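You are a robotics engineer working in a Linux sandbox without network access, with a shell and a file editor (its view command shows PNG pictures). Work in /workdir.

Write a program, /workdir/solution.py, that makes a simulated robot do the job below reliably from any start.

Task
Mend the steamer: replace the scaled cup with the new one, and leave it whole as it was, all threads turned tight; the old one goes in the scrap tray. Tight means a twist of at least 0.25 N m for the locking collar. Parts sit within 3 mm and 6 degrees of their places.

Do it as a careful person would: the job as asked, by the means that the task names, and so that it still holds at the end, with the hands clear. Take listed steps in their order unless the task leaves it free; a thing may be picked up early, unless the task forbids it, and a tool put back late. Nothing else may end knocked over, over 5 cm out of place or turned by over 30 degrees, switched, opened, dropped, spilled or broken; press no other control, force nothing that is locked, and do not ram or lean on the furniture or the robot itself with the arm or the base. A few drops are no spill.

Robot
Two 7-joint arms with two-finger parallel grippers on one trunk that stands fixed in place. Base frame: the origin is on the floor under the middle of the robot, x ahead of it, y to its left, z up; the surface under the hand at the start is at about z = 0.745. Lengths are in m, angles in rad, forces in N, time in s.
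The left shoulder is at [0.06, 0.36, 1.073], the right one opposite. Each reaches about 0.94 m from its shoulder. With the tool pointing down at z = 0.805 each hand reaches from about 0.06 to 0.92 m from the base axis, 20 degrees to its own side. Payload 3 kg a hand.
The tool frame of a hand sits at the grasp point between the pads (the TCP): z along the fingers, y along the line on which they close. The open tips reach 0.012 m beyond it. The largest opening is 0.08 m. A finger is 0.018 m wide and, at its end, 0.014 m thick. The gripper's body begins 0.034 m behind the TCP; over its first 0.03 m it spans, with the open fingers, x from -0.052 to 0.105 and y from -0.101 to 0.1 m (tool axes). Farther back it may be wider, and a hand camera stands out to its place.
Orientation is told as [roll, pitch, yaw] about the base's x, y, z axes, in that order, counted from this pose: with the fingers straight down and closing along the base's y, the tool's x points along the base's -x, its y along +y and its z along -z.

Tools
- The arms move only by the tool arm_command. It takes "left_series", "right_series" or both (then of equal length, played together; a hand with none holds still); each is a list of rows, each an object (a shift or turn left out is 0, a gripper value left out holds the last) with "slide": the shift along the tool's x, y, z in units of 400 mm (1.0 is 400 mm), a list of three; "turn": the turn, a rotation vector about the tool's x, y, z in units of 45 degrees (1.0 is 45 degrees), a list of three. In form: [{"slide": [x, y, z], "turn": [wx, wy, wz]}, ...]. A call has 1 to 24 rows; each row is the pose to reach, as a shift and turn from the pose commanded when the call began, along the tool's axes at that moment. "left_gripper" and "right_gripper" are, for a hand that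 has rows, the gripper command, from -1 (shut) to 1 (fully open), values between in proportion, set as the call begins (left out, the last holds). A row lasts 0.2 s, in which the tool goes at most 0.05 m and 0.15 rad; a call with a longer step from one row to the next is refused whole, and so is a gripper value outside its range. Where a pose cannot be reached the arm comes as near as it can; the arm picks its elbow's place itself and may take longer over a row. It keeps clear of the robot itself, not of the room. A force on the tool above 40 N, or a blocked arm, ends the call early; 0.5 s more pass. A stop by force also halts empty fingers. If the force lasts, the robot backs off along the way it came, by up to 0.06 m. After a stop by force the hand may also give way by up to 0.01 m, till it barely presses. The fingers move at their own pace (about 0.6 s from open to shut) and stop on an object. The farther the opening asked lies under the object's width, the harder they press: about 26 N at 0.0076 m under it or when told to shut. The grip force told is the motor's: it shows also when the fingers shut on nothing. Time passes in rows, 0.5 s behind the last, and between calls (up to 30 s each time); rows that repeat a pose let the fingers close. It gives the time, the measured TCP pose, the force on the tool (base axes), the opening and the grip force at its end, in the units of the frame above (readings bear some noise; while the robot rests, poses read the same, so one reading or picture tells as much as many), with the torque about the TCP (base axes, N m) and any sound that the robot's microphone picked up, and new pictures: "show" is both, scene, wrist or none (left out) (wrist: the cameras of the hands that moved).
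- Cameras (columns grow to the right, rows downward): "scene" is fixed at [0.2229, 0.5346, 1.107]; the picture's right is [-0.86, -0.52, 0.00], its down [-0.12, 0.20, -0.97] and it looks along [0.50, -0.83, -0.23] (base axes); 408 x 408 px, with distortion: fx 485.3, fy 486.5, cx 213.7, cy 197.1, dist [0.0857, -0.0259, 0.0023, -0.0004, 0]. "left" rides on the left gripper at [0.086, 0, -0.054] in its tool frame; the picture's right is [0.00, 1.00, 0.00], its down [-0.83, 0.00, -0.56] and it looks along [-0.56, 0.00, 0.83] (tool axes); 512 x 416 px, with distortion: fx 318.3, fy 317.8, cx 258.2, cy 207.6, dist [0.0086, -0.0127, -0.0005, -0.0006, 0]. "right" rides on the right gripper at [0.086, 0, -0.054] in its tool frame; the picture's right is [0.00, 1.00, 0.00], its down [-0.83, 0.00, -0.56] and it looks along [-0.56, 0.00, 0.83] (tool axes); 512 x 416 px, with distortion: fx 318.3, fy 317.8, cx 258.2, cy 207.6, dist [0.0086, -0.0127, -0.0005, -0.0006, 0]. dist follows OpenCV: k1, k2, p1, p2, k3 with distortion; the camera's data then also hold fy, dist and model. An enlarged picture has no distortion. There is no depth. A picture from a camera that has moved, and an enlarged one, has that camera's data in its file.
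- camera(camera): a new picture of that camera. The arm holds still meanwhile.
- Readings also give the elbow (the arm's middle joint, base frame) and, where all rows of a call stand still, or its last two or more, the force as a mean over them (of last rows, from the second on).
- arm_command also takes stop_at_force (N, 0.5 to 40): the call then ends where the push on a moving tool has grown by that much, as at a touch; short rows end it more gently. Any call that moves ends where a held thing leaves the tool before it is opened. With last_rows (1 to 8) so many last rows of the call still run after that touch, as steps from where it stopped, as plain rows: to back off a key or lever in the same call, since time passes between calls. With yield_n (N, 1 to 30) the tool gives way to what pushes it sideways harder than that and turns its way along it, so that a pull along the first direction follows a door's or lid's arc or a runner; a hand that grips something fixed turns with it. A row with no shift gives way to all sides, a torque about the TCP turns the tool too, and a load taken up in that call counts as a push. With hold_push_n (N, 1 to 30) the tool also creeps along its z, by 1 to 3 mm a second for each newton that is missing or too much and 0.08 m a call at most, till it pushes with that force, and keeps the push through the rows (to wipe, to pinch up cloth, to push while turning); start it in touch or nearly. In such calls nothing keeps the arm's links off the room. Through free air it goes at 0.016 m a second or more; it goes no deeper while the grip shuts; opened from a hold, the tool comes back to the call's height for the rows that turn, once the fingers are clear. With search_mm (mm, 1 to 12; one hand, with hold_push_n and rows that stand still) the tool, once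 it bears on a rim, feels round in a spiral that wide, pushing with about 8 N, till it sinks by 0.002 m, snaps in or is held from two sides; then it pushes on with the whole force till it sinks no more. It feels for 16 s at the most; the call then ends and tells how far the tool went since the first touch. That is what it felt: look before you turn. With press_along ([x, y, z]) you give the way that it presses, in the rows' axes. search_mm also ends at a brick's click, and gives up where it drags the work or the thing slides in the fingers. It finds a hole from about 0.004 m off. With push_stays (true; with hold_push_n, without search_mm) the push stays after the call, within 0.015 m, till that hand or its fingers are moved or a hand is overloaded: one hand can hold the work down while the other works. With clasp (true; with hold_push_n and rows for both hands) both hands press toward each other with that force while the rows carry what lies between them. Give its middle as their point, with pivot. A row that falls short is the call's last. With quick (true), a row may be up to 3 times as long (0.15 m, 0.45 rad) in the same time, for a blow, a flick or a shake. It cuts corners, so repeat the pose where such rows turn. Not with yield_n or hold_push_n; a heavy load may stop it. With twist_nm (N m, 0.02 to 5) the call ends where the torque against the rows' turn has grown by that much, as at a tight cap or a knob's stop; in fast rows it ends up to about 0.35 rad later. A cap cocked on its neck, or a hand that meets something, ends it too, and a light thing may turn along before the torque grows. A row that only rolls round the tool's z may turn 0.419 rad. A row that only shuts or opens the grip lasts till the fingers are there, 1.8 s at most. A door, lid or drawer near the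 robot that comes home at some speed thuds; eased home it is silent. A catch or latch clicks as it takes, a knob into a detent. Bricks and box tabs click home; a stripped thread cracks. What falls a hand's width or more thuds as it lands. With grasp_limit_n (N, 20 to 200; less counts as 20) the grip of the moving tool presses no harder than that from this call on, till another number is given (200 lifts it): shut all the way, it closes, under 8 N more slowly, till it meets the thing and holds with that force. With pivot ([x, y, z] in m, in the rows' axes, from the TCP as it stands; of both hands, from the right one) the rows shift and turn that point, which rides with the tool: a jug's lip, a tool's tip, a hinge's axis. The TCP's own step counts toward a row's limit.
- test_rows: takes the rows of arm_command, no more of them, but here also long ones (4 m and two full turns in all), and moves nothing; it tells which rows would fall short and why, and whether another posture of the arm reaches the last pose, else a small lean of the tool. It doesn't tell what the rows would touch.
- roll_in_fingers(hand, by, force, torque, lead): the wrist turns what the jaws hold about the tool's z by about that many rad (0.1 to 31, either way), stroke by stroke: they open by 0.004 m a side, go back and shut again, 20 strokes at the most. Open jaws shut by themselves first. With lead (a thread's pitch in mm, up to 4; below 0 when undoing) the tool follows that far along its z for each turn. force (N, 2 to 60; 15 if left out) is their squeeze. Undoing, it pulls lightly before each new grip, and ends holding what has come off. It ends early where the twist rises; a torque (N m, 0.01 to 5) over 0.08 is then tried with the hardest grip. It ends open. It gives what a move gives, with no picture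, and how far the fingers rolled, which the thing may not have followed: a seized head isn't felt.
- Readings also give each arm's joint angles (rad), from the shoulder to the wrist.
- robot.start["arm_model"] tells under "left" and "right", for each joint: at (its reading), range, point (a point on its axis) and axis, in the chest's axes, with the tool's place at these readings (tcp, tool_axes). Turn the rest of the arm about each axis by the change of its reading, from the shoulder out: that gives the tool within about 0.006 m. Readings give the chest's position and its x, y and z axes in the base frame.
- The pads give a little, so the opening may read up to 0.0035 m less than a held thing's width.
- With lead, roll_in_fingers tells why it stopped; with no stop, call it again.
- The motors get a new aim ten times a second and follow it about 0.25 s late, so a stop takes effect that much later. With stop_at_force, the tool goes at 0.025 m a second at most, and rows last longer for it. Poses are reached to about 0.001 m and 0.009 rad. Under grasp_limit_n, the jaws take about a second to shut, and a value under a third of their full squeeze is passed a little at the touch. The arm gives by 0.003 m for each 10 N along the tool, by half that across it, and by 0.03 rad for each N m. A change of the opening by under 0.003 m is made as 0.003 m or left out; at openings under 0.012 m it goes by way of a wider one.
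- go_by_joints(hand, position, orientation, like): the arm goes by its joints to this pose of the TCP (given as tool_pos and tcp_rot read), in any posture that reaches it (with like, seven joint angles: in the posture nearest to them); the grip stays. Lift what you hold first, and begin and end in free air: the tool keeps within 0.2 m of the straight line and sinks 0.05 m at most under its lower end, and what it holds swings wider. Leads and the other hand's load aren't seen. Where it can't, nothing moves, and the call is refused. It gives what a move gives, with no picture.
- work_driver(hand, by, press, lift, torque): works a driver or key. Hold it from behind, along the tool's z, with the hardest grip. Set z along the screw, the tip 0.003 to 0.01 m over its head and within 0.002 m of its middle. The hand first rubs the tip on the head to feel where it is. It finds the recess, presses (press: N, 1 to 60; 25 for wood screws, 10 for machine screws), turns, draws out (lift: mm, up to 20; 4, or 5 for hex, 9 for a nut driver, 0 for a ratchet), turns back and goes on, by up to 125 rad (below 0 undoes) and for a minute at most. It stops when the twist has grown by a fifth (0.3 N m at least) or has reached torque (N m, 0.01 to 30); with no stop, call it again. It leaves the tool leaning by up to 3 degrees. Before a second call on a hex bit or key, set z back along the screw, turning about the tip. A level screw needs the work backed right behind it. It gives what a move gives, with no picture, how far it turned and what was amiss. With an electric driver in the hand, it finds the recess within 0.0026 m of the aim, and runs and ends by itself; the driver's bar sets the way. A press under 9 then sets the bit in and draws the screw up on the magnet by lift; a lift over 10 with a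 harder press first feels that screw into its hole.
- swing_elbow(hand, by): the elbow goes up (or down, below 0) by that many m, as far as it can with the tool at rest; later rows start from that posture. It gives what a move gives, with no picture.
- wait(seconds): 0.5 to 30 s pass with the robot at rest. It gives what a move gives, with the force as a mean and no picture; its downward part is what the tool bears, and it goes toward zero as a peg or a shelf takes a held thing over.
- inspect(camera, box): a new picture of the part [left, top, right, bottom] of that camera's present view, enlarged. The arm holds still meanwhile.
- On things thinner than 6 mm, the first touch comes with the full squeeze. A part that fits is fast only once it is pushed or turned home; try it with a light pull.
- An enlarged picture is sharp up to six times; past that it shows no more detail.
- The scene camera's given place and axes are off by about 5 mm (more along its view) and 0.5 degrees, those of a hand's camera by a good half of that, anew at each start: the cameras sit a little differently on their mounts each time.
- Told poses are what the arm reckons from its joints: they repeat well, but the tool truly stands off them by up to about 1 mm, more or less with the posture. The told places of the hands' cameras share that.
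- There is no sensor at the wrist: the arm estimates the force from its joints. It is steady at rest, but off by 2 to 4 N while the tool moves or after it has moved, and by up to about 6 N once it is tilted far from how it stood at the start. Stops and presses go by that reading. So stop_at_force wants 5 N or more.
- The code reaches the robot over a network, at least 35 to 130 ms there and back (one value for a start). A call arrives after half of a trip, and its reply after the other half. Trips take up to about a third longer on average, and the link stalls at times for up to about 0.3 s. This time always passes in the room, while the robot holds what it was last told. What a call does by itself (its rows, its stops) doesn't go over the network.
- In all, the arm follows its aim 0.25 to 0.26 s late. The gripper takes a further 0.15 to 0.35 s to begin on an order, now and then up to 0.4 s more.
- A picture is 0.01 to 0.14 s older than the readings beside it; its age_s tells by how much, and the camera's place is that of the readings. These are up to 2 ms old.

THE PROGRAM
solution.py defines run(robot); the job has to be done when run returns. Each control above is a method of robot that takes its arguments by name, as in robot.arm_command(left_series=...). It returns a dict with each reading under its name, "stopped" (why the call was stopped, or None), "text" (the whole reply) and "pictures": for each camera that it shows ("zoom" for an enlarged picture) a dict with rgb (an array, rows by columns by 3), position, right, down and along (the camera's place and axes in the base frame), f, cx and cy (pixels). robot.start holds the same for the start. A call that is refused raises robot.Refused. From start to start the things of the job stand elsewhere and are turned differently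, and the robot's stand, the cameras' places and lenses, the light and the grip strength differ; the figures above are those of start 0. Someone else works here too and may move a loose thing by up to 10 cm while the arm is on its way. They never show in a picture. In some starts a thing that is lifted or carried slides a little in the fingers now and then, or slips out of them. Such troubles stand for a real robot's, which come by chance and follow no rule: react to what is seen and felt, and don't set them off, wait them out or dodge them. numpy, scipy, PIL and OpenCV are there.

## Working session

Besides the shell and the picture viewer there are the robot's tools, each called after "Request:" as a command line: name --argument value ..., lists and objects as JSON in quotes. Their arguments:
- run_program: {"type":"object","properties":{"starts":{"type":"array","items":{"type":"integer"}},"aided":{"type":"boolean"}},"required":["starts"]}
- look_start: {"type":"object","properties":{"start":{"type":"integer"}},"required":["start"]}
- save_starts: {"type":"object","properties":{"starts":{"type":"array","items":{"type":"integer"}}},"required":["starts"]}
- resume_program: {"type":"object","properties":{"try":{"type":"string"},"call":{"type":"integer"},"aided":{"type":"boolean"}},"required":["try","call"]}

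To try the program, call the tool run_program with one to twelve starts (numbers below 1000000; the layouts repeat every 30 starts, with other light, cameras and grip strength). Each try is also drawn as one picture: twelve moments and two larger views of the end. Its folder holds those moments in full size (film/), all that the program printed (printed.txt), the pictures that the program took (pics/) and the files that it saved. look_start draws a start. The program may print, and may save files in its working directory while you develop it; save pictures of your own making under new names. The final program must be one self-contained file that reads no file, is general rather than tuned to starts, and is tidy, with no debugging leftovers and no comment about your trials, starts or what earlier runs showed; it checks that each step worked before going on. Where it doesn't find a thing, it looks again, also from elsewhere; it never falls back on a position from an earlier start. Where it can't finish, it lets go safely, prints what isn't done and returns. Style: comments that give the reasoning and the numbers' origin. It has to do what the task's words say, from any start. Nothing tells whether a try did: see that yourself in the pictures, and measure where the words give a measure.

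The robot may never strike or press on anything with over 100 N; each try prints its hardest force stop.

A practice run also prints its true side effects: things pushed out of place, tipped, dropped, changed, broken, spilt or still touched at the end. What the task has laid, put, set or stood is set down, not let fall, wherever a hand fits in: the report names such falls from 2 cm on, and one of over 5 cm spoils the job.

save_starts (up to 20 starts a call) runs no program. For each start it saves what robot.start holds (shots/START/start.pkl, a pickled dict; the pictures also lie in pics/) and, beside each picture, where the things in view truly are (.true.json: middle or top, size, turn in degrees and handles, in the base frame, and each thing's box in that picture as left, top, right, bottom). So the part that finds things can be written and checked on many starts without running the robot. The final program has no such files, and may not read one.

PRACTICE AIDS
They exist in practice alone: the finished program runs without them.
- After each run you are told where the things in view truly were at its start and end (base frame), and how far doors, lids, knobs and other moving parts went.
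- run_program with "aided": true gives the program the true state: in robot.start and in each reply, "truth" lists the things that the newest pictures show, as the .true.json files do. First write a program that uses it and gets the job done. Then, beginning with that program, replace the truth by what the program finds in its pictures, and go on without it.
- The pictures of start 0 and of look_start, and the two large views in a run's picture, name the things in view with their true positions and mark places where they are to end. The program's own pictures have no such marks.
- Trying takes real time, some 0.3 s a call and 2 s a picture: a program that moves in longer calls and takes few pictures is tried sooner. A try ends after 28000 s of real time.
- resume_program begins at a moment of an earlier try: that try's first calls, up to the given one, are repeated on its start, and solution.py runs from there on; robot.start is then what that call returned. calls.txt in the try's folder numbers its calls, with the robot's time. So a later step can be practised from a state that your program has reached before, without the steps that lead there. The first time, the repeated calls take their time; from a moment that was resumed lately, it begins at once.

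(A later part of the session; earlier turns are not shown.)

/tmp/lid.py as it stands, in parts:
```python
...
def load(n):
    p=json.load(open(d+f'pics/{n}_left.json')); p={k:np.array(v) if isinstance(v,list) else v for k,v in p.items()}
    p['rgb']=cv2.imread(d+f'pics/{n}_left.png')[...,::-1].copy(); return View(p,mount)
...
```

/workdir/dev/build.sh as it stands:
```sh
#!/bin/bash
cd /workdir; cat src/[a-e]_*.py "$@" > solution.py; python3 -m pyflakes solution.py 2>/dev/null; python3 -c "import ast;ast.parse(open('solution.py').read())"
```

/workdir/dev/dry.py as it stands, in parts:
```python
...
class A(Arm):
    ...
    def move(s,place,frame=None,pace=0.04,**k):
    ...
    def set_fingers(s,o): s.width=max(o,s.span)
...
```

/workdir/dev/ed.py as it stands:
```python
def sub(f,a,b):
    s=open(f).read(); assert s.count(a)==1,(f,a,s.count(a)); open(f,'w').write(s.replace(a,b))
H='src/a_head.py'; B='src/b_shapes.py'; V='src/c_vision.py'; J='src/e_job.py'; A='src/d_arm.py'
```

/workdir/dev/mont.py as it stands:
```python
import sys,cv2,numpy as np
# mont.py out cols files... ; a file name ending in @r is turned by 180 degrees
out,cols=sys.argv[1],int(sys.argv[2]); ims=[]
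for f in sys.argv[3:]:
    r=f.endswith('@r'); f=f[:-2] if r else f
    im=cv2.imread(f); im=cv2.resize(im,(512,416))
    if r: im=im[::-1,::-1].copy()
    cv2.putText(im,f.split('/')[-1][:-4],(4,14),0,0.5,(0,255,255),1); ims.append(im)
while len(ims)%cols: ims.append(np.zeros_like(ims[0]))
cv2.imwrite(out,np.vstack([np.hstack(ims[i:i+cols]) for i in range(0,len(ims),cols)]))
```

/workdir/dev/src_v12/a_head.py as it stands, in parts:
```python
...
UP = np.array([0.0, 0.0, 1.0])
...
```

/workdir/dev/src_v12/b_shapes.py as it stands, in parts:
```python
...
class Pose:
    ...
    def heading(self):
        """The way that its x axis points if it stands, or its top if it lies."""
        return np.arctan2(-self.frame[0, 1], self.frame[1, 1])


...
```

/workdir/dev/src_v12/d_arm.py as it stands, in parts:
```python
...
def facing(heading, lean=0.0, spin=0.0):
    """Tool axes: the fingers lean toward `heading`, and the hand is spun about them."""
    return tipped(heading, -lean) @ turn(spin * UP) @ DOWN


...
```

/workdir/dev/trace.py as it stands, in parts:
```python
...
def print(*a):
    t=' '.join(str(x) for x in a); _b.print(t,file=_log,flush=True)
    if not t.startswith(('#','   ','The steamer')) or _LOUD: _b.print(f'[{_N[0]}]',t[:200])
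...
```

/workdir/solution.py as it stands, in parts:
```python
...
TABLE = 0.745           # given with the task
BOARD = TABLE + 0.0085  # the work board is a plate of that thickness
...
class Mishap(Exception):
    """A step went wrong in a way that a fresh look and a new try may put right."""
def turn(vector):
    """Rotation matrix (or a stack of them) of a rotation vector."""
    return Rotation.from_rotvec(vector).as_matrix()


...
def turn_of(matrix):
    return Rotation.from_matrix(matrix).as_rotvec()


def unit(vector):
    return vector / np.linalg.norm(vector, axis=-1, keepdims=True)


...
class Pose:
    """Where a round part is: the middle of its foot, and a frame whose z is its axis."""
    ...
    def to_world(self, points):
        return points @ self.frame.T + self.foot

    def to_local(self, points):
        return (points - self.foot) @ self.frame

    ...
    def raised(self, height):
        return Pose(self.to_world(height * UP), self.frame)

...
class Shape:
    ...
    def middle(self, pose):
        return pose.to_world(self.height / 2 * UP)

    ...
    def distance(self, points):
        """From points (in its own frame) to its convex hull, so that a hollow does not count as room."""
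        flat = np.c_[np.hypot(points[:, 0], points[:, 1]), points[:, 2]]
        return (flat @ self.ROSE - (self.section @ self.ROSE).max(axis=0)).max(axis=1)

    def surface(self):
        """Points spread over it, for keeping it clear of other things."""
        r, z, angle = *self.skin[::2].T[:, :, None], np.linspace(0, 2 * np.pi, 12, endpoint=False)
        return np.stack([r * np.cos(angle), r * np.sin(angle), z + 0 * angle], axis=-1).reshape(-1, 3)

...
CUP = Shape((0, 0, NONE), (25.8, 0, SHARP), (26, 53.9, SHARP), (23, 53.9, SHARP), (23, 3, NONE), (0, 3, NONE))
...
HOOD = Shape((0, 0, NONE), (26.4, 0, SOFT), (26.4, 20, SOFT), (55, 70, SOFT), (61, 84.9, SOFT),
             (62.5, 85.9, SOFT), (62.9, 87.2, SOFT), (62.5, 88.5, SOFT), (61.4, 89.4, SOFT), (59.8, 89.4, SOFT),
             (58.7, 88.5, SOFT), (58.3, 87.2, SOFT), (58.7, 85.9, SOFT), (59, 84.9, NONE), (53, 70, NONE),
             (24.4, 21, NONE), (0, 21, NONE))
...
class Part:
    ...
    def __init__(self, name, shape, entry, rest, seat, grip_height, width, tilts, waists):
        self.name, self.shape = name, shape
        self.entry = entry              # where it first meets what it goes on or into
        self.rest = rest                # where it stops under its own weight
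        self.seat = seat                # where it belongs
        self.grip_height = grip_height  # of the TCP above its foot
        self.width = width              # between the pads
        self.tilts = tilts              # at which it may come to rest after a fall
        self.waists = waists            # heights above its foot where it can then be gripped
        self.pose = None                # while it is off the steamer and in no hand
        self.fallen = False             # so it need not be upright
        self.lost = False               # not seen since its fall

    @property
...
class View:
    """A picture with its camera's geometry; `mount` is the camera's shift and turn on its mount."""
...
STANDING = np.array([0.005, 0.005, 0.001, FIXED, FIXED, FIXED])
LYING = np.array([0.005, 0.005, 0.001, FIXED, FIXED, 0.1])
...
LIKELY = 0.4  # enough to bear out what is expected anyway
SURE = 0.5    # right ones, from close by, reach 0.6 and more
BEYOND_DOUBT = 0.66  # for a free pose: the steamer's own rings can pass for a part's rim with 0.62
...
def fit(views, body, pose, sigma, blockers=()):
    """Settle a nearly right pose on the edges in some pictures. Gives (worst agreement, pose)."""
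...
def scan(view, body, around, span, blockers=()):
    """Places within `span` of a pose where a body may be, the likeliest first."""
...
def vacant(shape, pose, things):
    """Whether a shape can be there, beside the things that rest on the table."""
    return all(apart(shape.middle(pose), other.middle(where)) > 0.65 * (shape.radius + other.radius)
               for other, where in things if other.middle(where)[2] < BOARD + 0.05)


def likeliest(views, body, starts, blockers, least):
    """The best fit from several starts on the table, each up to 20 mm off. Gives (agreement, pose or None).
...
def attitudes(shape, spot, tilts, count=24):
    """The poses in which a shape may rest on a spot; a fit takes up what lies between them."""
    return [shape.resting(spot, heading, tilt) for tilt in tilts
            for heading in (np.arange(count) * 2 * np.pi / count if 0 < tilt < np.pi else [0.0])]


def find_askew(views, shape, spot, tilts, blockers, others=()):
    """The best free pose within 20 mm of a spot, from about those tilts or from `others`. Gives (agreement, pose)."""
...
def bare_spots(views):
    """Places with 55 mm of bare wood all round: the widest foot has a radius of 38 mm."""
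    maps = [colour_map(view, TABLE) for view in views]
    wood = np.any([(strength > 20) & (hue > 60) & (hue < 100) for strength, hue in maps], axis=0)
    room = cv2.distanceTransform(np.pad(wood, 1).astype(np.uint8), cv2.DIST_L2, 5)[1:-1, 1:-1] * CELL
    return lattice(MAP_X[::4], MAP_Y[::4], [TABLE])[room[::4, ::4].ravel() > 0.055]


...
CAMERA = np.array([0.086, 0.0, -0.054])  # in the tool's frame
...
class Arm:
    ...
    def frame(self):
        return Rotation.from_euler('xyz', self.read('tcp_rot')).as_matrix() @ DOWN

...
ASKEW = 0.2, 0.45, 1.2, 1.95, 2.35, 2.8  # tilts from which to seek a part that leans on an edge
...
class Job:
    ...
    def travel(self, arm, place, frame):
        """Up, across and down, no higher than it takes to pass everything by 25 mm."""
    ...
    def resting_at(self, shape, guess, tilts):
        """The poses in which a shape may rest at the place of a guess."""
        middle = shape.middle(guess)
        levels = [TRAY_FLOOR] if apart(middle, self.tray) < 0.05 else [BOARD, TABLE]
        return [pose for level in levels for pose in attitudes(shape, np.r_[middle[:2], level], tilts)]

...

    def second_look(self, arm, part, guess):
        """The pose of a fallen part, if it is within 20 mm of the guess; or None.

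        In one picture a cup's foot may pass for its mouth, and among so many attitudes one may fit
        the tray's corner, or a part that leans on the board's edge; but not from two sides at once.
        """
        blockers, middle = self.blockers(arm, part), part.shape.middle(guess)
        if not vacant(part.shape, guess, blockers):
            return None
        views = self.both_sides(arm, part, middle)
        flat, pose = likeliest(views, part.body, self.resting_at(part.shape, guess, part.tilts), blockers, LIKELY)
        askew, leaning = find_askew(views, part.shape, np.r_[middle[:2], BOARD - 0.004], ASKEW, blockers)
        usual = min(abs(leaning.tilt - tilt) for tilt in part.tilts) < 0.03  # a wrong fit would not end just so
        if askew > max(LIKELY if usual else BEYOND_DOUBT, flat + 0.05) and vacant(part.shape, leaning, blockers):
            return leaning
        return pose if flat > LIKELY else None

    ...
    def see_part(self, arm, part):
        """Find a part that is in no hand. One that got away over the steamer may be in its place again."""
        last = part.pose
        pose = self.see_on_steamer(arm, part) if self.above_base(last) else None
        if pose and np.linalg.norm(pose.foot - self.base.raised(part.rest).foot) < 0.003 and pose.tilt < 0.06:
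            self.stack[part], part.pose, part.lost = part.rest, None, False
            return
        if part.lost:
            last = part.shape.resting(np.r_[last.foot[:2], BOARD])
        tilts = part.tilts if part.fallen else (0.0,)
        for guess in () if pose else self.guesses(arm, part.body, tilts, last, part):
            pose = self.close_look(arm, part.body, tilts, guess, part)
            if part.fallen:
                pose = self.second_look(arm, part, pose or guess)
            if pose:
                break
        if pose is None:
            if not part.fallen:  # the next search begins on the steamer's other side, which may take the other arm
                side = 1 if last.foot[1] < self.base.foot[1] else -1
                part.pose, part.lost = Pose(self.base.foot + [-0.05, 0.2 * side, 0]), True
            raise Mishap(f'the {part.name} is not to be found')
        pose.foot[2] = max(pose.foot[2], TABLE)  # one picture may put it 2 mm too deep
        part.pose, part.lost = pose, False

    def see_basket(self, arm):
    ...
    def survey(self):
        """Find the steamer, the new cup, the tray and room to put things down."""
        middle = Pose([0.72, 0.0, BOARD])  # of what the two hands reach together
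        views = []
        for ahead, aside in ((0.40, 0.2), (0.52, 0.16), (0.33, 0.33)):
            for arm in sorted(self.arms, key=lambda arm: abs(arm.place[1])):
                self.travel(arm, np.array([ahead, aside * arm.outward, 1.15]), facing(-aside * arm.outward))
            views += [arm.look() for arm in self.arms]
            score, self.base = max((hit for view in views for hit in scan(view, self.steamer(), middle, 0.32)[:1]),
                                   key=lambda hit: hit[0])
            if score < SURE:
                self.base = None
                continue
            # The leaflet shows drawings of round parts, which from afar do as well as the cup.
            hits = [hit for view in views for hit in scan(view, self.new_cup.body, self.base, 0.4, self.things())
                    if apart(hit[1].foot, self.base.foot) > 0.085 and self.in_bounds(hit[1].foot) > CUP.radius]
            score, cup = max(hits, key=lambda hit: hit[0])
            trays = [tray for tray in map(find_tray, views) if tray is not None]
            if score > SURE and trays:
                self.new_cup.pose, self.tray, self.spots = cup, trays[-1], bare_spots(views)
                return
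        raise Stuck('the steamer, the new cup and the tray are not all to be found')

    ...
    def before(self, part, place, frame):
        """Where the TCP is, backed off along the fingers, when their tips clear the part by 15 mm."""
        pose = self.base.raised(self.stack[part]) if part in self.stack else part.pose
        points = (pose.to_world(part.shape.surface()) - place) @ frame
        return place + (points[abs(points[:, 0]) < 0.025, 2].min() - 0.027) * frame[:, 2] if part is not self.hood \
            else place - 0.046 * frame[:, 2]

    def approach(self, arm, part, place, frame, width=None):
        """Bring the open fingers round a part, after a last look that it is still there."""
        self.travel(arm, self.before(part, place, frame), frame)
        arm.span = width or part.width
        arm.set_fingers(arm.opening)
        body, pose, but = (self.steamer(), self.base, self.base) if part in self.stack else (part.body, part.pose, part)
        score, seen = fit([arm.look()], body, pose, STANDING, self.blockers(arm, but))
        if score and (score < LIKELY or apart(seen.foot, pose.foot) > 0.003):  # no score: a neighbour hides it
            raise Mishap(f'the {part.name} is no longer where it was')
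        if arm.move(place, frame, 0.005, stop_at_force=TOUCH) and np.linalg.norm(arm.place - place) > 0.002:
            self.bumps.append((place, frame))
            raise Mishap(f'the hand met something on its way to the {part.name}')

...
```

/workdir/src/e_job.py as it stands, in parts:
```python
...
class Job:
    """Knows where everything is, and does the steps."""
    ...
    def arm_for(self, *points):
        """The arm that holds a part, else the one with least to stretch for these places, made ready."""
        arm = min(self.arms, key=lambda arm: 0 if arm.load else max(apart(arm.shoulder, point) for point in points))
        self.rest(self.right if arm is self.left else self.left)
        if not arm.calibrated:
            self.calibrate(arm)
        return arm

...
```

```bash
cd /workdir && P=runs/078_start201/pics; python3 dev/mont.py dev/m.png 3 $P/309_right.png@r $P/313_right.png@r $P/318_right.png@r $P/321_right.png@r $P/323_right.png@r $P/325_right.png@r $P/327_right.png@r $P/329_right.png@r $P/332_right.png@r; python3 -c "
import json
for n in (309,313,318,321):
    d=json.load(open('$P/%d_right.json'%n)); print(n,{k:d[k] for k in ('position','along','right')})
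"
```

```text
309 {'position': [0.3179, 0.0027, 0.981], 'along': [0.3227, 0.4556, -0.8296], 'right': [-0.8161, 0.5779, -0.0002]}
313 {'position': [0.3644, -0.0441, 0.9027], 'along': [0.2464, 0.6548, -0.7146], 'right': [-0.4784, 0.7233, 0.498]}
318 {'position': [0.3179, 0.0024, 0.9806], 'along': [0.3284, 0.4548, -0.8278], 'right': [-0.8138, 0.5811, -0.0035]}
321 {'position': [0.4032, -0.0383, 1.0214], 'along': [-0.1077, 0.5547, -0.825], 'right': [-0.9832, -0.1825, 0.0057]}
```

View /workdir/dev/m.png

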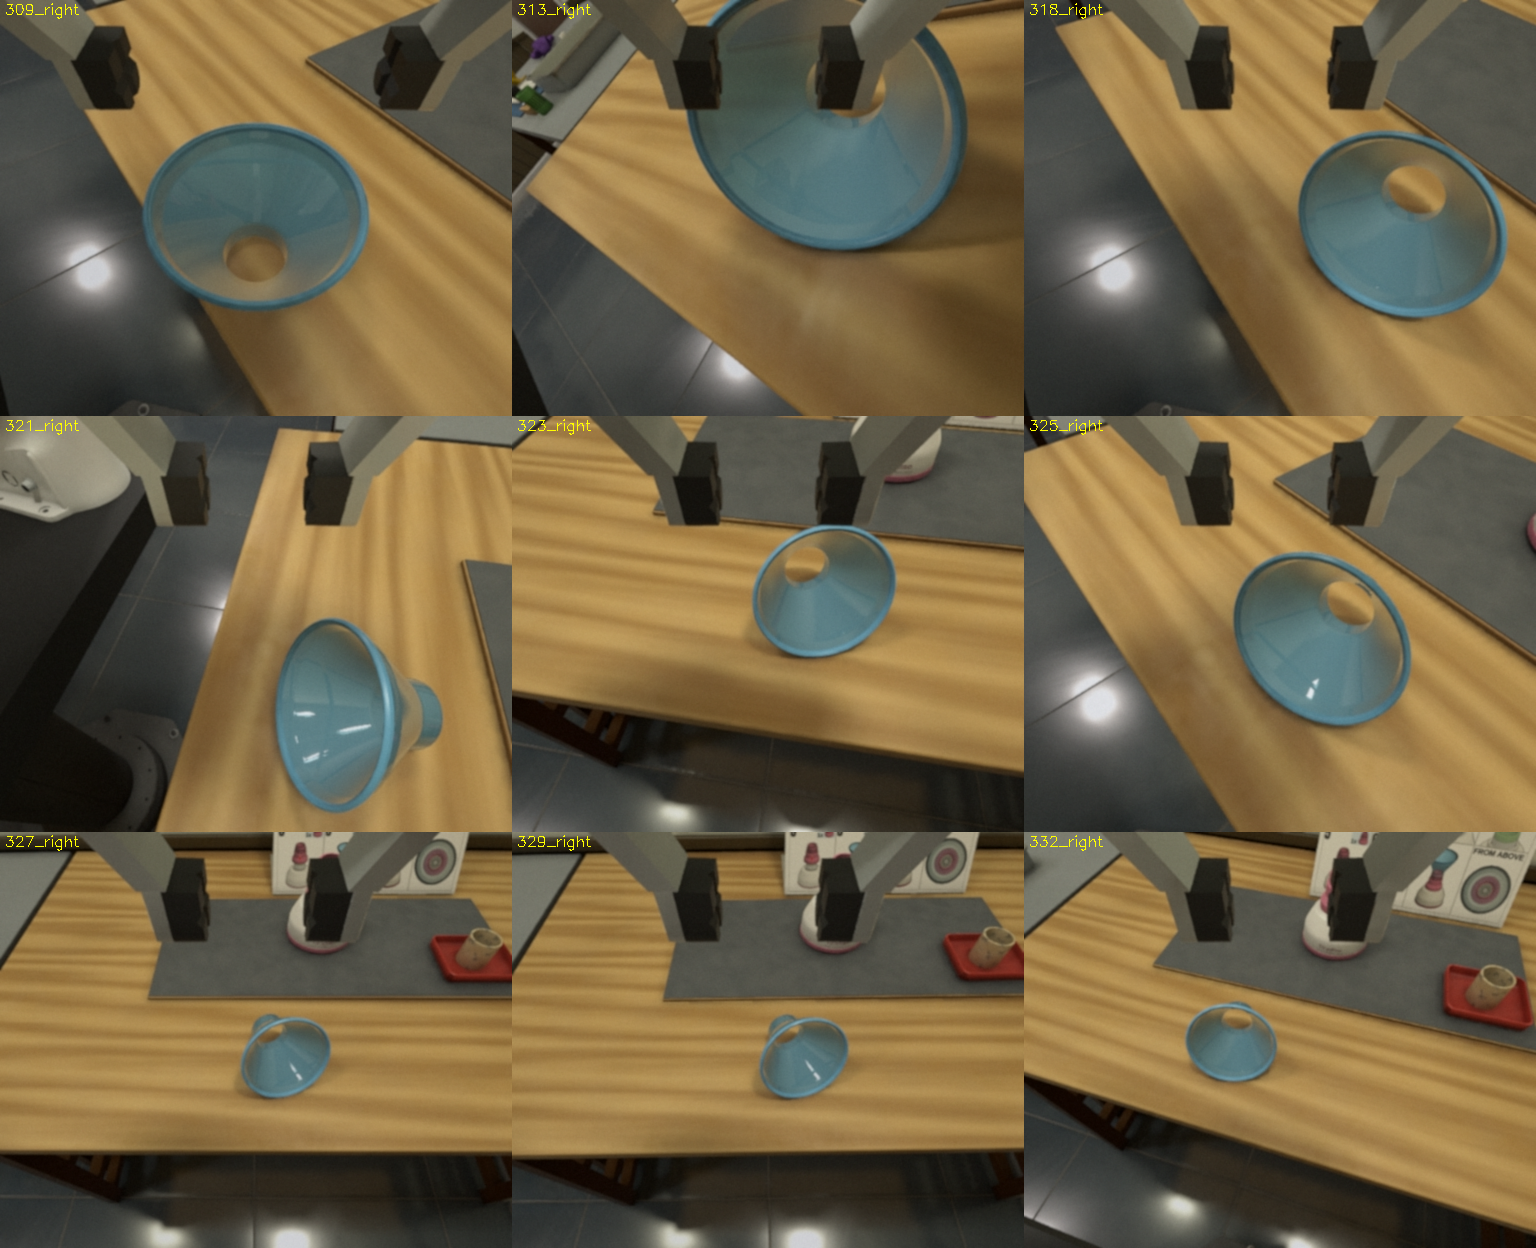

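```bash
cd /workdir && ls runs/078_start206/pics/*.png | sed 's/.*\///' | tr '\n' ' '; grep -n wait runs/078_start206/calls.txt | tr '\n' ';'; python3 -c "
import json,glob
for f in sorted(glob.glob('runs/078_start206/pics/*_left.json')):
    d=json.load(open(f)); print(f.split('/')[-1],d['position'],d['along'])
"
```

```text
000_left.png 000_right.png 000_scene.png 003_left.png 004_right.png 008_right.png 011_right.png 014_right.png 016_right.png 018_right.png 021_right.png 023_right.png 030_right.png 035_right.png 041_right.png 050_right.png 053_right.png 093_right.png 099_right.png 107_right.png 112_right.png 116_right.png 122_right.png 129_right.png 131_right.png 135_right.png 140_right.png 148_right.png 154_right.png 157_right.png 160_right.png 164_right.png 170_right.png 174_right.png 179_right.png 184_right.png 189_right.png 193_right.png 199_right.png 203_right.png 208_right.png 212_right.png 220_right.png 228_right.png 232_right.png 240_right.png 242_right.png 252_right.png 256_right.png 264_right.png 266_right.png 273_right.png 277_right.png 322_right.png 327_right.png 336_right.png 347_right.png 356_right.png 358_right.png 360_right.png 139:139 209.2 s wait;148:148 217.4 s wait;157:157 225.4 s wait;166:166 233.3 s wait;175:175 241.2 s wait;000_left.json [0.4269, 0.182, 1.1917] [0.5644, 0.0005, -0.8255]
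003_left.json [0.3147, 0.2164, 1.2033] [0.5538, -0.1084, -0.8256]
```

```bash
cd /workdir && P=runs/078_start206/pics; python3 dev/mont.py dev/m.png 3 $P/160_right.png@r $P/164_right.png@r $P/170_right.png@r $P/174_right.png@r $P/179_right.png@r $P/184_right.png@r $P/203_right.png@r $P/208_right.png@r $P/212_right.png@r; python3 -c "
import json
for n in (154,157,160,164,170,174,179,184,189,193,199,203,208,212,220):
    d=json.load(open('$P/%d_right.json'%n)); print(n,d['position'],d['along'],d['right'])
"
```

```text
154 [0.4687, -0.3632, 1.1733] [0.5646, -0.0011, -0.8254] [0.0003, 1.0, -0.0011]
157 [0.5867, -0.3624, 0.9443] [0.5627, -0.0009, -0.8267] [-0.0001, 1.0, -0.0012]
160 [0.5667, 0.0995, 1.0286] [0.414, 0.3827, -0.8259] [-0.6758, 0.7371, 0.0027]
164 [0.5961, 0.1275, 0.8623] [0.5538, 0.4961, -0.6688] [-0.6698, 0.7425, -0.004]
170 [0.571, 0.1029, 1.0204] [0.4181, 0.3829, -0.8238] [-0.6728, 0.7398, 0.0024]
174 [0.5961, 0.1261, 0.862] [0.5509, 0.5, -0.6682] [-0.6728, 0.7398, -0.0012]
179 [0.5714, 0.1035, 1.0207] [0.4165, 0.3795, -0.8262] [-0.6727, 0.7399, 0.0007]
184 [0.596, 0.1257, 0.8622] [0.5487, 0.4981, -0.6714] [-0.6731, 0.7396, -0.0014]
189 [0.5716, 0.1026, 1.0202] [0.4149, 0.3851, -0.8243] [-0.6739, 0.7387, 0.0058]
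193 [0.596, 0.1256, 0.8623] [0.5481, 0.5001, -0.6704] [-0.6751, 0.7377, -0.0016]
199 [0.5706, 0.1033, 1.02] [0.4198, 0.3804, -0.8241] [-0.6699, 0.7424, 0.0014]
203 [0.5956, 0.1267, 0.8623] [0.5485, 0.4956, -0.6735] [-0.6712, 0.7412, -0.0012]
208 [0.5717, 0.1037, 1.0212] [0.4187, 0.3798, -0.8249] [-0.6714, 0.7411, 0.0004]
212 [0.5924, 0.123, 0.8692] [0.5488, 0.5004, -0.6696] [-0.6724, 0.7401, 0.002]
220 [0.6495, -0.1336, 0.9429] [0.6901, 0.265, -0.6734] [-0.3589, 0.9334, -0.0004]
```

View /workdir/dev/m.png

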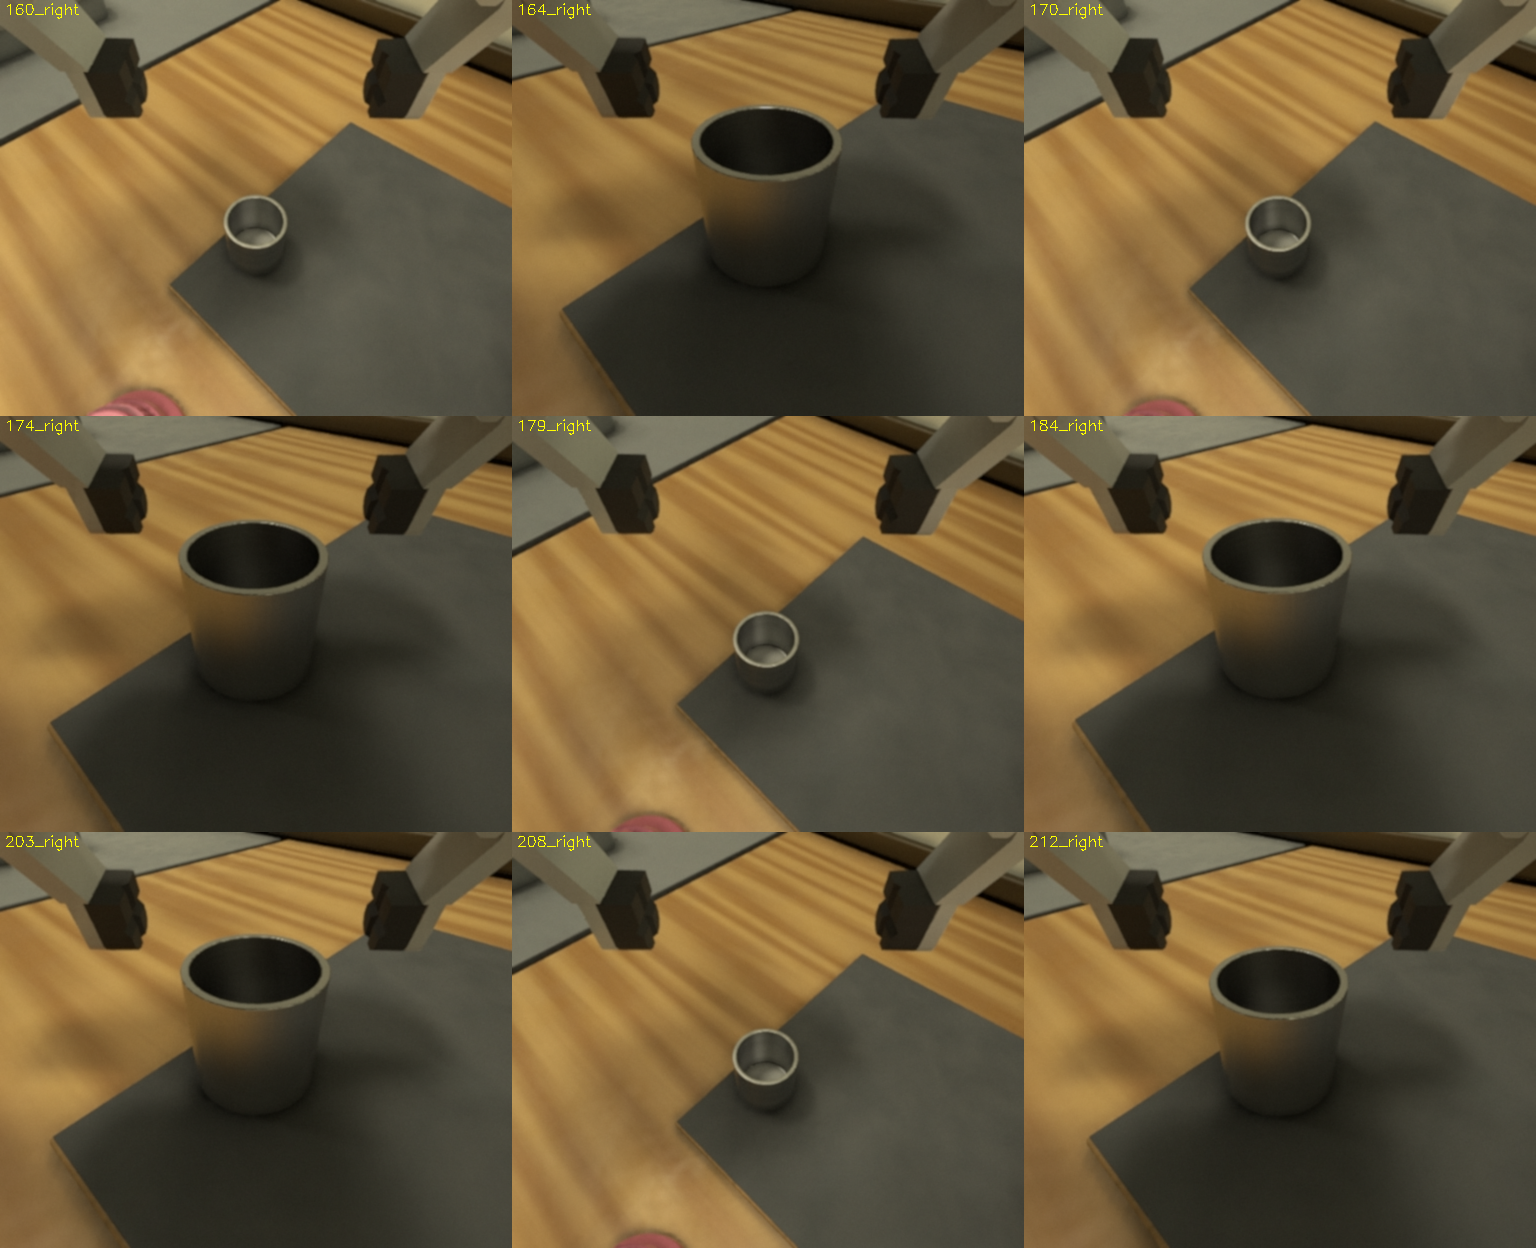

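```bash
cd /workdir && cat > dev/chk201.py <<'E'
import sys,json,cv2,numpy as np
sys.path.insert(0,'/workdir')
from solution import *
def pic(run,n):
    f=f'/workdir/runs/{run}/pics/{n}'
    d=json.load(open(f+'.json')); d={k:(np.array(v) if isinstance(v,list) else v) for k,v in d.items()}
    d['rgb']=cv2.imread(f+'.png')[:,:,::-1].copy(); d.setdefault('f',d.get('fx')); return d
def tool(p):
    y=p['right']; a=p['along']; dn=p['down']
    z=unit(0.83*a-0.56*dn); x=np.cross(y,z); F=np.c_[x,y,z]
    return p['position']-F@CAMERA,F
if __name__=='__main__':
    R='078_start201'
    a,b=pic(R,'309_right'),pic(R,'313_right')
    va=View(a,np.zeros(6)); body=[(HOOD,0.)]
    s,p=scan(va,body,Pose([0.41,0.1,TABLE]),0.04)[0]; s,p=fit([va],body,p,STANDING); print('upright',s,p.foot)
    (pa,Fa),(pb,Fb)=tool(a),tool(b); print(pa,pb)
    half=0.0375
    pts=np.array([[x,side*(half+y),z] for x in(-.009,0,.009) for side in(-1,1) for y,z in((0,.012),(.007,.012),(.014,.012),(.018,-.005),(.026,-.02))])
    r=turn_of(Fb@Fa.T)
    for t in np.linspace(0,1,11):
        w=Pose(pa+t*(pb-pa),turn(t*r)@Fa).to_world(pts); l=p.to_local(w)
        print('%.1f'%t,'gap to hood %.3f'%HOOD.distance(l).min(),'lowest %.3f'%w[:,2].min(),w[w[:,2].argmin(),:2].round(3))
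    for n in ('313_right','318_right','325_right','332_right'):
        v=View(pic(R,n),np.zeros(6))
        hits=[h for st in attitudes(HOOD,np.array([0.46,0.06,TABLE]),(1.17,)) for h in scan(v,body,st,0.04)[:1]]
        s,q=max(hits,key=lambda h:h[0]); s,q=fit([v],body,q,LYING); s,q=fit([v],body,q,LYING)
        print(n,'%.2f'%s,HOOD.middle(q).round(3),q.foot.round(3),np.degrees(q.heading).round())
E
OMP_NUM_THREADS=1 python3 dev/chk201.py
```

```text
upright 0.925396229762557 [0.37984731 0.08749255 0.74647949]
[0.36756578 0.07282909 0.92689705] [0.42191254 0.02571243 0.85653963]
0.0 gap to hood 0.079 lowest 0.915 [0.331 0.11 ]
0.1 gap to hood 0.069 lowest 0.905 [0.408 0.03 ]
0.2 gap to hood 0.060 lowest 0.895 [0.411 0.025]
0.3 gap to hood 0.051 lowest 0.886 [0.415 0.02 ]
0.4 gap to hood 0.043 lowest 0.876 [0.418 0.015]
0.5 gap to hood 0.036 lowest 0.867 [0.421 0.01 ]
0.6 gap to hood 0.031 lowest 0.857 [0.424 0.005]
0.7 gap to hood 0.028 lowest 0.848 [0.427 0.001]
0.8 gap to hood 0.029 lowest 0.839 [ 0.43  -0.003]
0.9 gap to hood 0.033 lowest 0.829 [ 0.433 -0.008]
1.0 gap to hood 0.036 lowest 0.820 [ 0.436 -0.011]
313_right 0.69 [0.469 0.056 0.787] [0.508 0.068 0.77 ] -163.0
318_right 0.95 [0.469 0.055 0.79 ] [0.509 0.067 0.773] -164.0
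325_right 0.77 [0.469 0.057 0.785] [0.509 0.067 0.767] -166.0
332_right 0.88 [0.468 0.055 0.789] [0.507 0.066 0.771] -164.0
```

```bash
cd /workdir && cat > dev/e13.py <<'E'
import sys; sys.path.insert(0,'dev')
from ed import *
sub(B,"""        self.lost = False               # not seen since its fall
""","""        self.lost = False               # sought or fallen, and not seen since
        self.glimpsed = False           # seen only from afar, so it may be somewhere else altogether
        self.doubtful = False           # it has once not been where a single picture put it
""")
sub(J,'''    def second_look(self, arm, part, guess):
        """The pose of a fallen part, if it is within 20 mm of the guess; or None.

        In one picture a cup's foot may pass for its mouth, and among so many attitudes one may fit
        the tray's corner, or a part that leans on the board's edge; but not from two sides at once.
        """''','''    def second_look(self, arm, part, tilts, guess):
        """The pose of a fallen or doubtful part, if it is within 20 mm of the guess; or None.

        In one picture the board may pass for the table and a cup's foot for its mouth, and among many
        attitudes one may fit the tray's corner; but not from two sides at once.
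        """''')
sub(J,'''        flat, pose = likeliest(views, part.body, self.resting_at(part.shape, guess, part.tilts), blockers, LIKELY)
        askew, leaning = find_askew(views, part.shape, np.r_[middle[:2], BOARD - 0.004], ASKEW, blockers)
        usual = min(abs(leaning.tilt - tilt) for tilt in part.tilts) < 0.03  # a wrong fit would not end just so
        if askew > max(LIKELY if usual else BEYOND_DOUBT, flat + 0.05) and vacant(part.shape, leaning, blockers):
            return leaning
''','''        flat, pose = likeliest(views, part.body, self.resting_at(part.shape, guess, tilts), blockers, LIKELY)
        if part.fallen:  # it may lean on the board's edge
            askew, leaning = find_askew(views, part.shape, np.r_[middle[:2], BOARD - 0.004], ASKEW, blockers)
            usual = min(abs(leaning.tilt - tilt) for tilt in tilts) < 0.03  # a wrong fit would not end just so
            if askew > max(LIKELY if usual else BEYOND_DOUBT, flat + 0.05) and vacant(part.shape, leaning, blockers):
                return leaning
''')
sub(J,'''            if part.fallen:
                pose = self.second_look(arm, part, pose or guess)
''','''            if part.fallen or (part.doubtful and pose):
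                pose = self.second_look(arm, part, tilts, pose or guess)
''')
sub(J,'''            if not part.fallen:  # the next search begins on the steamer's other side, which may take the other arm
                side = 1 if last.foot[1] < self.base.foot[1] else -1
                part.pose, part.lost = Pose(self.base.foot + [-0.05, 0.2 * side, 0]), True
            raise Mishap(f'the {part.name} is not to be found')
        pose.foot[2] = max(pose.foot[2], TABLE)  # one picture may put it 2 mm too deep
        part.pose, part.lost = pose, False
''','''            if part.glimpsed:  # the next search begins on the steamer's other side, which may take the other arm
                side = 1 if last.foot[1] < self.base.foot[1] else -1
                part.pose = Pose(self.base.foot + [-0.05, 0.2 * side, 0])
            if part.lost or not part.glimpsed:  # it stands nowhere, so it may have been knocked over
                part.fallen = True
            part.lost = True
            raise Mishap(f'the {part.name} is not to be found')
        pose.foot[2] = max(pose.foot[2], TABLE)  # one picture may put it 2 mm too deep
        part.pose, part.lost, part.glimpsed = pose, False, False
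''')
sub(J,'''                self.new_cup.pose, self.tray, self.spots = cup, trays[-1], bare_spots(views)
''','''                self.new_cup.pose, self.new_cup.glimpsed = cup, True
                self.tray, self.spots = trays[-1], bare_spots(views)
''')
sub(J,'''        pose = self.base.raised(self.stack[part]) if part in self.stack else part.pose
        points = (pose.to_world(part.shape.surface()) - place) @ frame
        return place + (points[abs(points[:, 0]) < 0.025, 2].min() - 0.027) * frame[:, 2] if part is not self.hood \\
            else place - 0.046 * frame[:, 2]
''','''        if part is self.hood:  # the hand slants, so it takes that much to bring the lower finger 10 mm over the rim
            return place - 0.062 * frame[:, 2]
        pose = self.base.raised(self.stack[part]) if part in self.stack else part.pose
        points = (pose.to_world(part.shape.surface()) - place) @ frame
        return place + (points[abs(points[:, 0]) < 0.025, 2].min() - 0.027) * frame[:, 2]
''')
sub(J,'''        self.travel(arm, self.before(part, place, frame), frame)
        arm.span = width or part.width
        arm.set_fingers(arm.opening)
''','''        arm.span = width or part.width
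        arm.set_fingers(arm.opening)
        self.travel(arm, self.before(part, place, frame), frame)
''')
sub(J,'''            raise Mishap(f'the {part.name} is no longer where it was')
''','''            part.doubtful = True
            raise Mishap(f'the {part.name} is not where it was seen')
''')
E
python3 dev/e13.py && dev/build.sh && awk 'length>120' solution.py; diff -r dev/src_v12 src | grep -c '^[<>]'; cat > dev/chk206.py <<'E'
import sys; sys.path.insert(0,'/workdir/dev')
from chk201 import *
R='078_start206'
body=[(CUP,0.)]
g=Pose([0.673,0.195,BOARD])
for n in ('160_right','170_right','179_right','189_right','208_right'):
    v=View(pic(R,n),np.zeros(6))
    for lv in (BOARD,TABLE):
        s,p=likeliest([v],body,[Pose([0.673,0.195,lv])],[],SURE); print(n,lv,'%.2f'%s,p and p.foot.round(4))
E
OMP_NUM_THREADS=1 python3 dev/chk206.py; cat dev/dry.py | head -60
```

```text
49
160_right 0.7535 0.55 [0.6679 0.1894 0.7532]
160_right 0.745 0.65 [0.6727 0.1947 0.7457]
170_right 0.7535 0.52 [0.6681 0.1894 0.7533]
170_right 0.745 0.64 [0.6723 0.1949 0.7458]
179_right 0.7535 0.50 [0.6679 0.1892 0.7533]
179_right 0.745 0.63 [0.6723 0.1947 0.7457]
189_right 0.7535 0.51 [0.668  0.1894 0.7533]
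189_right 0.745 0.65 [0.6721 0.1949 0.7458]
208_right 0.7535 0.49 [0.6679 0.1892 0.7533]
208_right 0.745 0.63 [0.6722 0.1947 0.7458]
# kinematic dry run of the carries over all layouts
import sys,json,glob,pickle,numpy as np,cv2
from multiprocessing import Pool
src=''.join(open(f).read() for f in sorted(glob.glob('/workdir/src/[a-e]_*.py'))); exec(src)
class Rob:
    def __init__(s): s.start=pickle.load(open('/workdir/shots/0/start.pkl','rb'))
class A(Arm):
    place=frame=width=None
    def init(s,job):
        s.job=job; s.place=s.shoulder+[0.28,0,0.07]; s.frame=facing(0); s.width=0.08; s.calibrated=True
    def move(s,place,frame=None,pace=0.04,**k):
        frame=s.frame if frame is None else frame; a=s.place; n=int(np.linalg.norm(place-a)/0.01)+1; ax=s.swing(place,frame)[1]
        for i in range(1,n+1):
            s.place,s.frame=a+(place-a)*i/n,ax(i/n)
            if s.load:
                f=s.load_pose().foot; s.job.path.append((s.load.name,f,np.linalg.norm(place-a)/n/pace*0.2))
                if apart(f,s.job.base.foot)>0.05:
                    pts=s.points(); s.job.gap=min(s.job.gap,s.job.gaps(pts,s.place,s.frame).min())
        s.job.stretch=max(s.job.stretch,s.stretch(place,frame)); return False
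    def reaches(s,*a): return True
    def tuck_elbow(s,*a): pass
    def look(s): return None
    def set_fingers(s,o): s.width=max(o,s.span)
    def roll(s,*a,**k): return False,0
class Jb(Job):
    def see_steamer(s,a): pass
    def see_tray(s,a): pass
    def see_part(s,a,p): pass
    def see_load(s,a,v): return True
    def steamer_in(s,a,v): return True
    def scrapped(s,a): return True
    def lower(s,arm,h): arm.move(arm.place-(arm.load_pose().foot[2]-h)*UP,pace=0.004); return 0
    def approach(s,arm,part,place,frame,width=None):
        s.travel(arm,s.before(part,place,frame),frame); arm.span=part.width; arm.move(place,frame)
        if part is s.new_cup: s.note=(arm.side[0],round(float(s.gaps(arm.points(),place,frame,part).min()),3),round(float(arm.stretch(place,frame)),3),round(float(np.arccos(min(1,-frame[2,2]))),2))
    def unscrew(s,arm):
        s.stack[s.collar]=s.collar.rest; place=s.base.foot+(0.081+0.059)*UP; h=arm.heading(place)+arm.easy_spin+STROKE/2
        arm.place,arm.frame=place,facing(h); arm.width=arm.span=0.055; s.threaded=False
        s.take_up(arm,s.collar,COLLAR.resting(s.base.raised(s.collar.rest).foot,h))
def layout(n):
    T={}
    for f in glob.glob(f'/workdir/shots/{n}/pics/*.true.json'):
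        d=json.load(open(f)); d=d if isinstance(d,list) else d.get('things',d)
        for t in d: T[t['name']]=t
    g=lambda n:np.array((T[n].get('centre') or T[n].get('middle'))[:2])
    return g('locking collar' if 'locking collar' in T else 'face hood'),g('new cup')
def one(n):
    S,N=layout(n); r=Rob(); j=Jb(r); j.left,j.right=j.arms=A(r,'left'),A(r,'right')
    for a in j.arms: a.init(j)
    j.base=Pose([*S,BOARD]); j.tray=np.array([*(S+[-.085,-.275]),TRAY_FLOOR]); j.new_cup.pose=Pose([*N,BOARD]); j.leaflet=j.base.foot+[.155,.14,0]
    g=lattice(np.arange(.25,1.0,.01),np.arange(-.75,.75,.01),[TABLE]); d=abs(g[:,:2]-(S-.02))-[.15,.34]
    seen=(g[:,0]>0.345+0.2*abs(g[:,1]))&(abs(g[:,1])<0.49+0.25*(g[:,0]-0.5))
    wood=seen&(np.linalg.norm(np.maximum(d,0),axis=1)>0.055); board=(d<-0.045).all(axis=1)
    g[board,2]=BOARD; j.spots=g[wood|(board&BOARDS)]
    j.note=None; j.path=[]; j.gap=j.stretch=1.0; j.stretch=0; parked={}; err=''
    try:
        for p in (j.hood,j.collar,j.basket): j.take_off(p); parked[p.name]=p.pose.foot
        j.scrap()
        for p in (j.new_cup,j.basket,j.collar,j.hood): j.put_in(p)
    except Mishap as e: err=str(e)
```

```bash
cd /workdir && cp -r src dev/src_v13 && python3 - <<'E'
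import json
ps=[json.load(open(f'runs/078_start{n}/pics/000_left.json'))['position'] for n in (201,206)]
open('dev/topple.py','w').write('''
# development only: tips the parked hood over, and forces the two-view look
_PLAIN=%r
def _plain(job): return any(np.linalg.norm(job.robot.start['pictures']['left']['position']-np.array(p))<0.0005 for p in _PLAIN)
_put=Job.put_in; _DONE=[False]
def _put2(job,part):
    if not _plain(job):
        if part is not job.hood: part.doubtful=True
        elif not _DONE[0] and part.pose and not part.fallen:
            _DONE[0]=True
            arm=job.arm_for(job.base.foot,part.pose.foot)
            r=np.random.default_rng(int(job.robot.start['pictures']['scene']['rgb'].sum()))
            a=r.uniform(-0.7,0.7)+r.choice([0,np.pi/2,-np.pi/2]); d=np.array([np.cos(a),np.sin(a),0])
            p=part.pose.foot+0.06*d+0.125*UP; fr=facing(arm.heading(p))
            job.travel(arm,p,fr); arm.set_fingers(0.0)
            arm.move(p-0.07*UP+0.03*d,fr,0.012,); arm.move(p+0.05*UP+0.03*d,fr,0.02); arm.set_fingers(0.075)
            print('! tipped the hood toward',round(np.degrees(a)))
    return _put(job,part)
Job.put_in=_put2
'''%ps)
E
OMP_NUM_THREADS=1 timeout 280 python3 dev/dry.py 2>&1 | cut -c1-170 | tail -32; dev/build.sh dev/trace.py dev/topple.py
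```

```text
0 ('r', 0.051, 0.69, 0.16) [2.7, 1.5, 2.7, 3.5, 3.5] 0.01 0.69 
1 ('r', 0.007, 0.697, 0.64) [2.7, 1.9, 2.5, 3.5, 3.4] 0.01 0.715 
2 ('l', 0.025, 0.553, 0.0) [2.7, 1.1, 2.7, 3.5, 3.5] 0.011 0.692 
3 ('l', 0.021, 0.644, 0.0) [2.7, 1.2, 4.1, 3.5, 3.3] 0.011 0.664 
4 ('l', 0.073, 0.58, 0.0) [2.7, 1.3, 5.8, 3.5, 3.3] 0.011 0.677 
5 ('l', 0.082, 0.571, 0.0) [2.7, 1.2, 5.8, 3.5, 3.3] 0.011 0.677 
6 ('l', 0.021, 0.699, 0.08) [2.4, 1.4, 2.5, 3.3, 3.4] 0.011 0.709 
7 ('l', 0.035, 0.54, 0.0) [2.7, 1.1, 2.7, 3.5, 3.3] 0.011 0.692 
8 ('l', 0.088, 0.452, 0.0) [2.7, 1.2, 3.3, 3.6, 3.4] 0.01 0.649 
9 ('l', 0.024, 0.593, 0.0) [2.7, 1.2, 2.7, 3.6, 4.3] 0.011 0.661 
10 ('l', 0.024, 0.542, 0.0) [2.7, 1.1, 3.3, 3.5, 4.0] 0.011 0.685 
11 ('l', 0.018, 0.616, 0.0) [2.7, 1.4, 3.0, 3.5, 3.8] 0.011 0.687 
12 ('l', 0.034, 0.497, 0.0) [2.7, 1.2, 3.1, 3.5, 6.7] 0.011 0.656 
13 ('l', 0.043, 0.531, 0.0) [2.7, 1.2, 2.7, 3.5, 3.6] 0.011 0.692 
14 ('l', 0.029, 0.577, 0.0) [2.7, 1.2, 2.7, 3.6, 3.7] 0.011 0.661 
15 ('l', 0.064, 0.517, 0.24) [2.7, 1.2, 2.7, 3.5, 3.5] 0.01 0.698 
16 ('l', 0.047, 0.49, 0.0) [2.7, 1.2, 3.1, 3.5, 6.6] 0.011 0.656 
17 ('l', 0.04, 0.587, 0.0) [2.7, 1.3, 2.7, 3.5, 3.3] 0.011 0.701 
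18 ('l', 0.038, 0.53, 0.0) [2.7, 1.1, 2.7, 3.6, 3.3] 0.011 0.661 
19 ('l', 0.027, 0.641, 0.16) [2.7, 1.3, 2.7, 3.5, 3.4] 0.01 0.689 
20 ('r', 0.019, 0.671, 0.0) [2.7, 1.3, 4.6, 3.4, 3.3] 0.011 0.671 
21 ('l', 0.092, 0.603, 0.16) [2.7, 1.2, 2.7, 3.5, 3.5] 0.01 0.689 
22 ('l', 0.022, 0.551, 0.08) [2.7, 1.1, 4.7, 3.4, 3.3] 0.011 0.617 
23 ('r', 0.023, 0.685, 0.0) [2.7, 1.4, 4.0, 3.2, 3.3] 0.011 0.689 
24 ('l', 0.03, 0.566, 0.0) [2.7, 1.2, 3.0, 3.5, 4.4] 0.011 0.687 
25 ('l', 0.027, 0.615, 0.0) [2.7, 1.3, 4.7, 3.4, 3.3] 0.011 0.635 
26 ('r', 0.032, 0.693, 0.24) [2.7, 1.6, 2.7, 3.6, 3.5] 0.01 0.693 
27 ('l', 0.061, 0.602, 0.0) [2.7, 1.3, 2.7, 3.6, 5.9] 0.011 0.661 
28 ('l', 0.064, 0.577, 0.16) [2.7, 1.2, 2.7, 3.5, 3.5] 0.01 0.689 
29 ('l', 0.029, 0.588, 0.0) [2.7, 1.2, 2.7, 3.5, 5.9] 0.011 0.701 
mean [2.69 1.27 3.27 3.49 3.88] min gap 0.01
```

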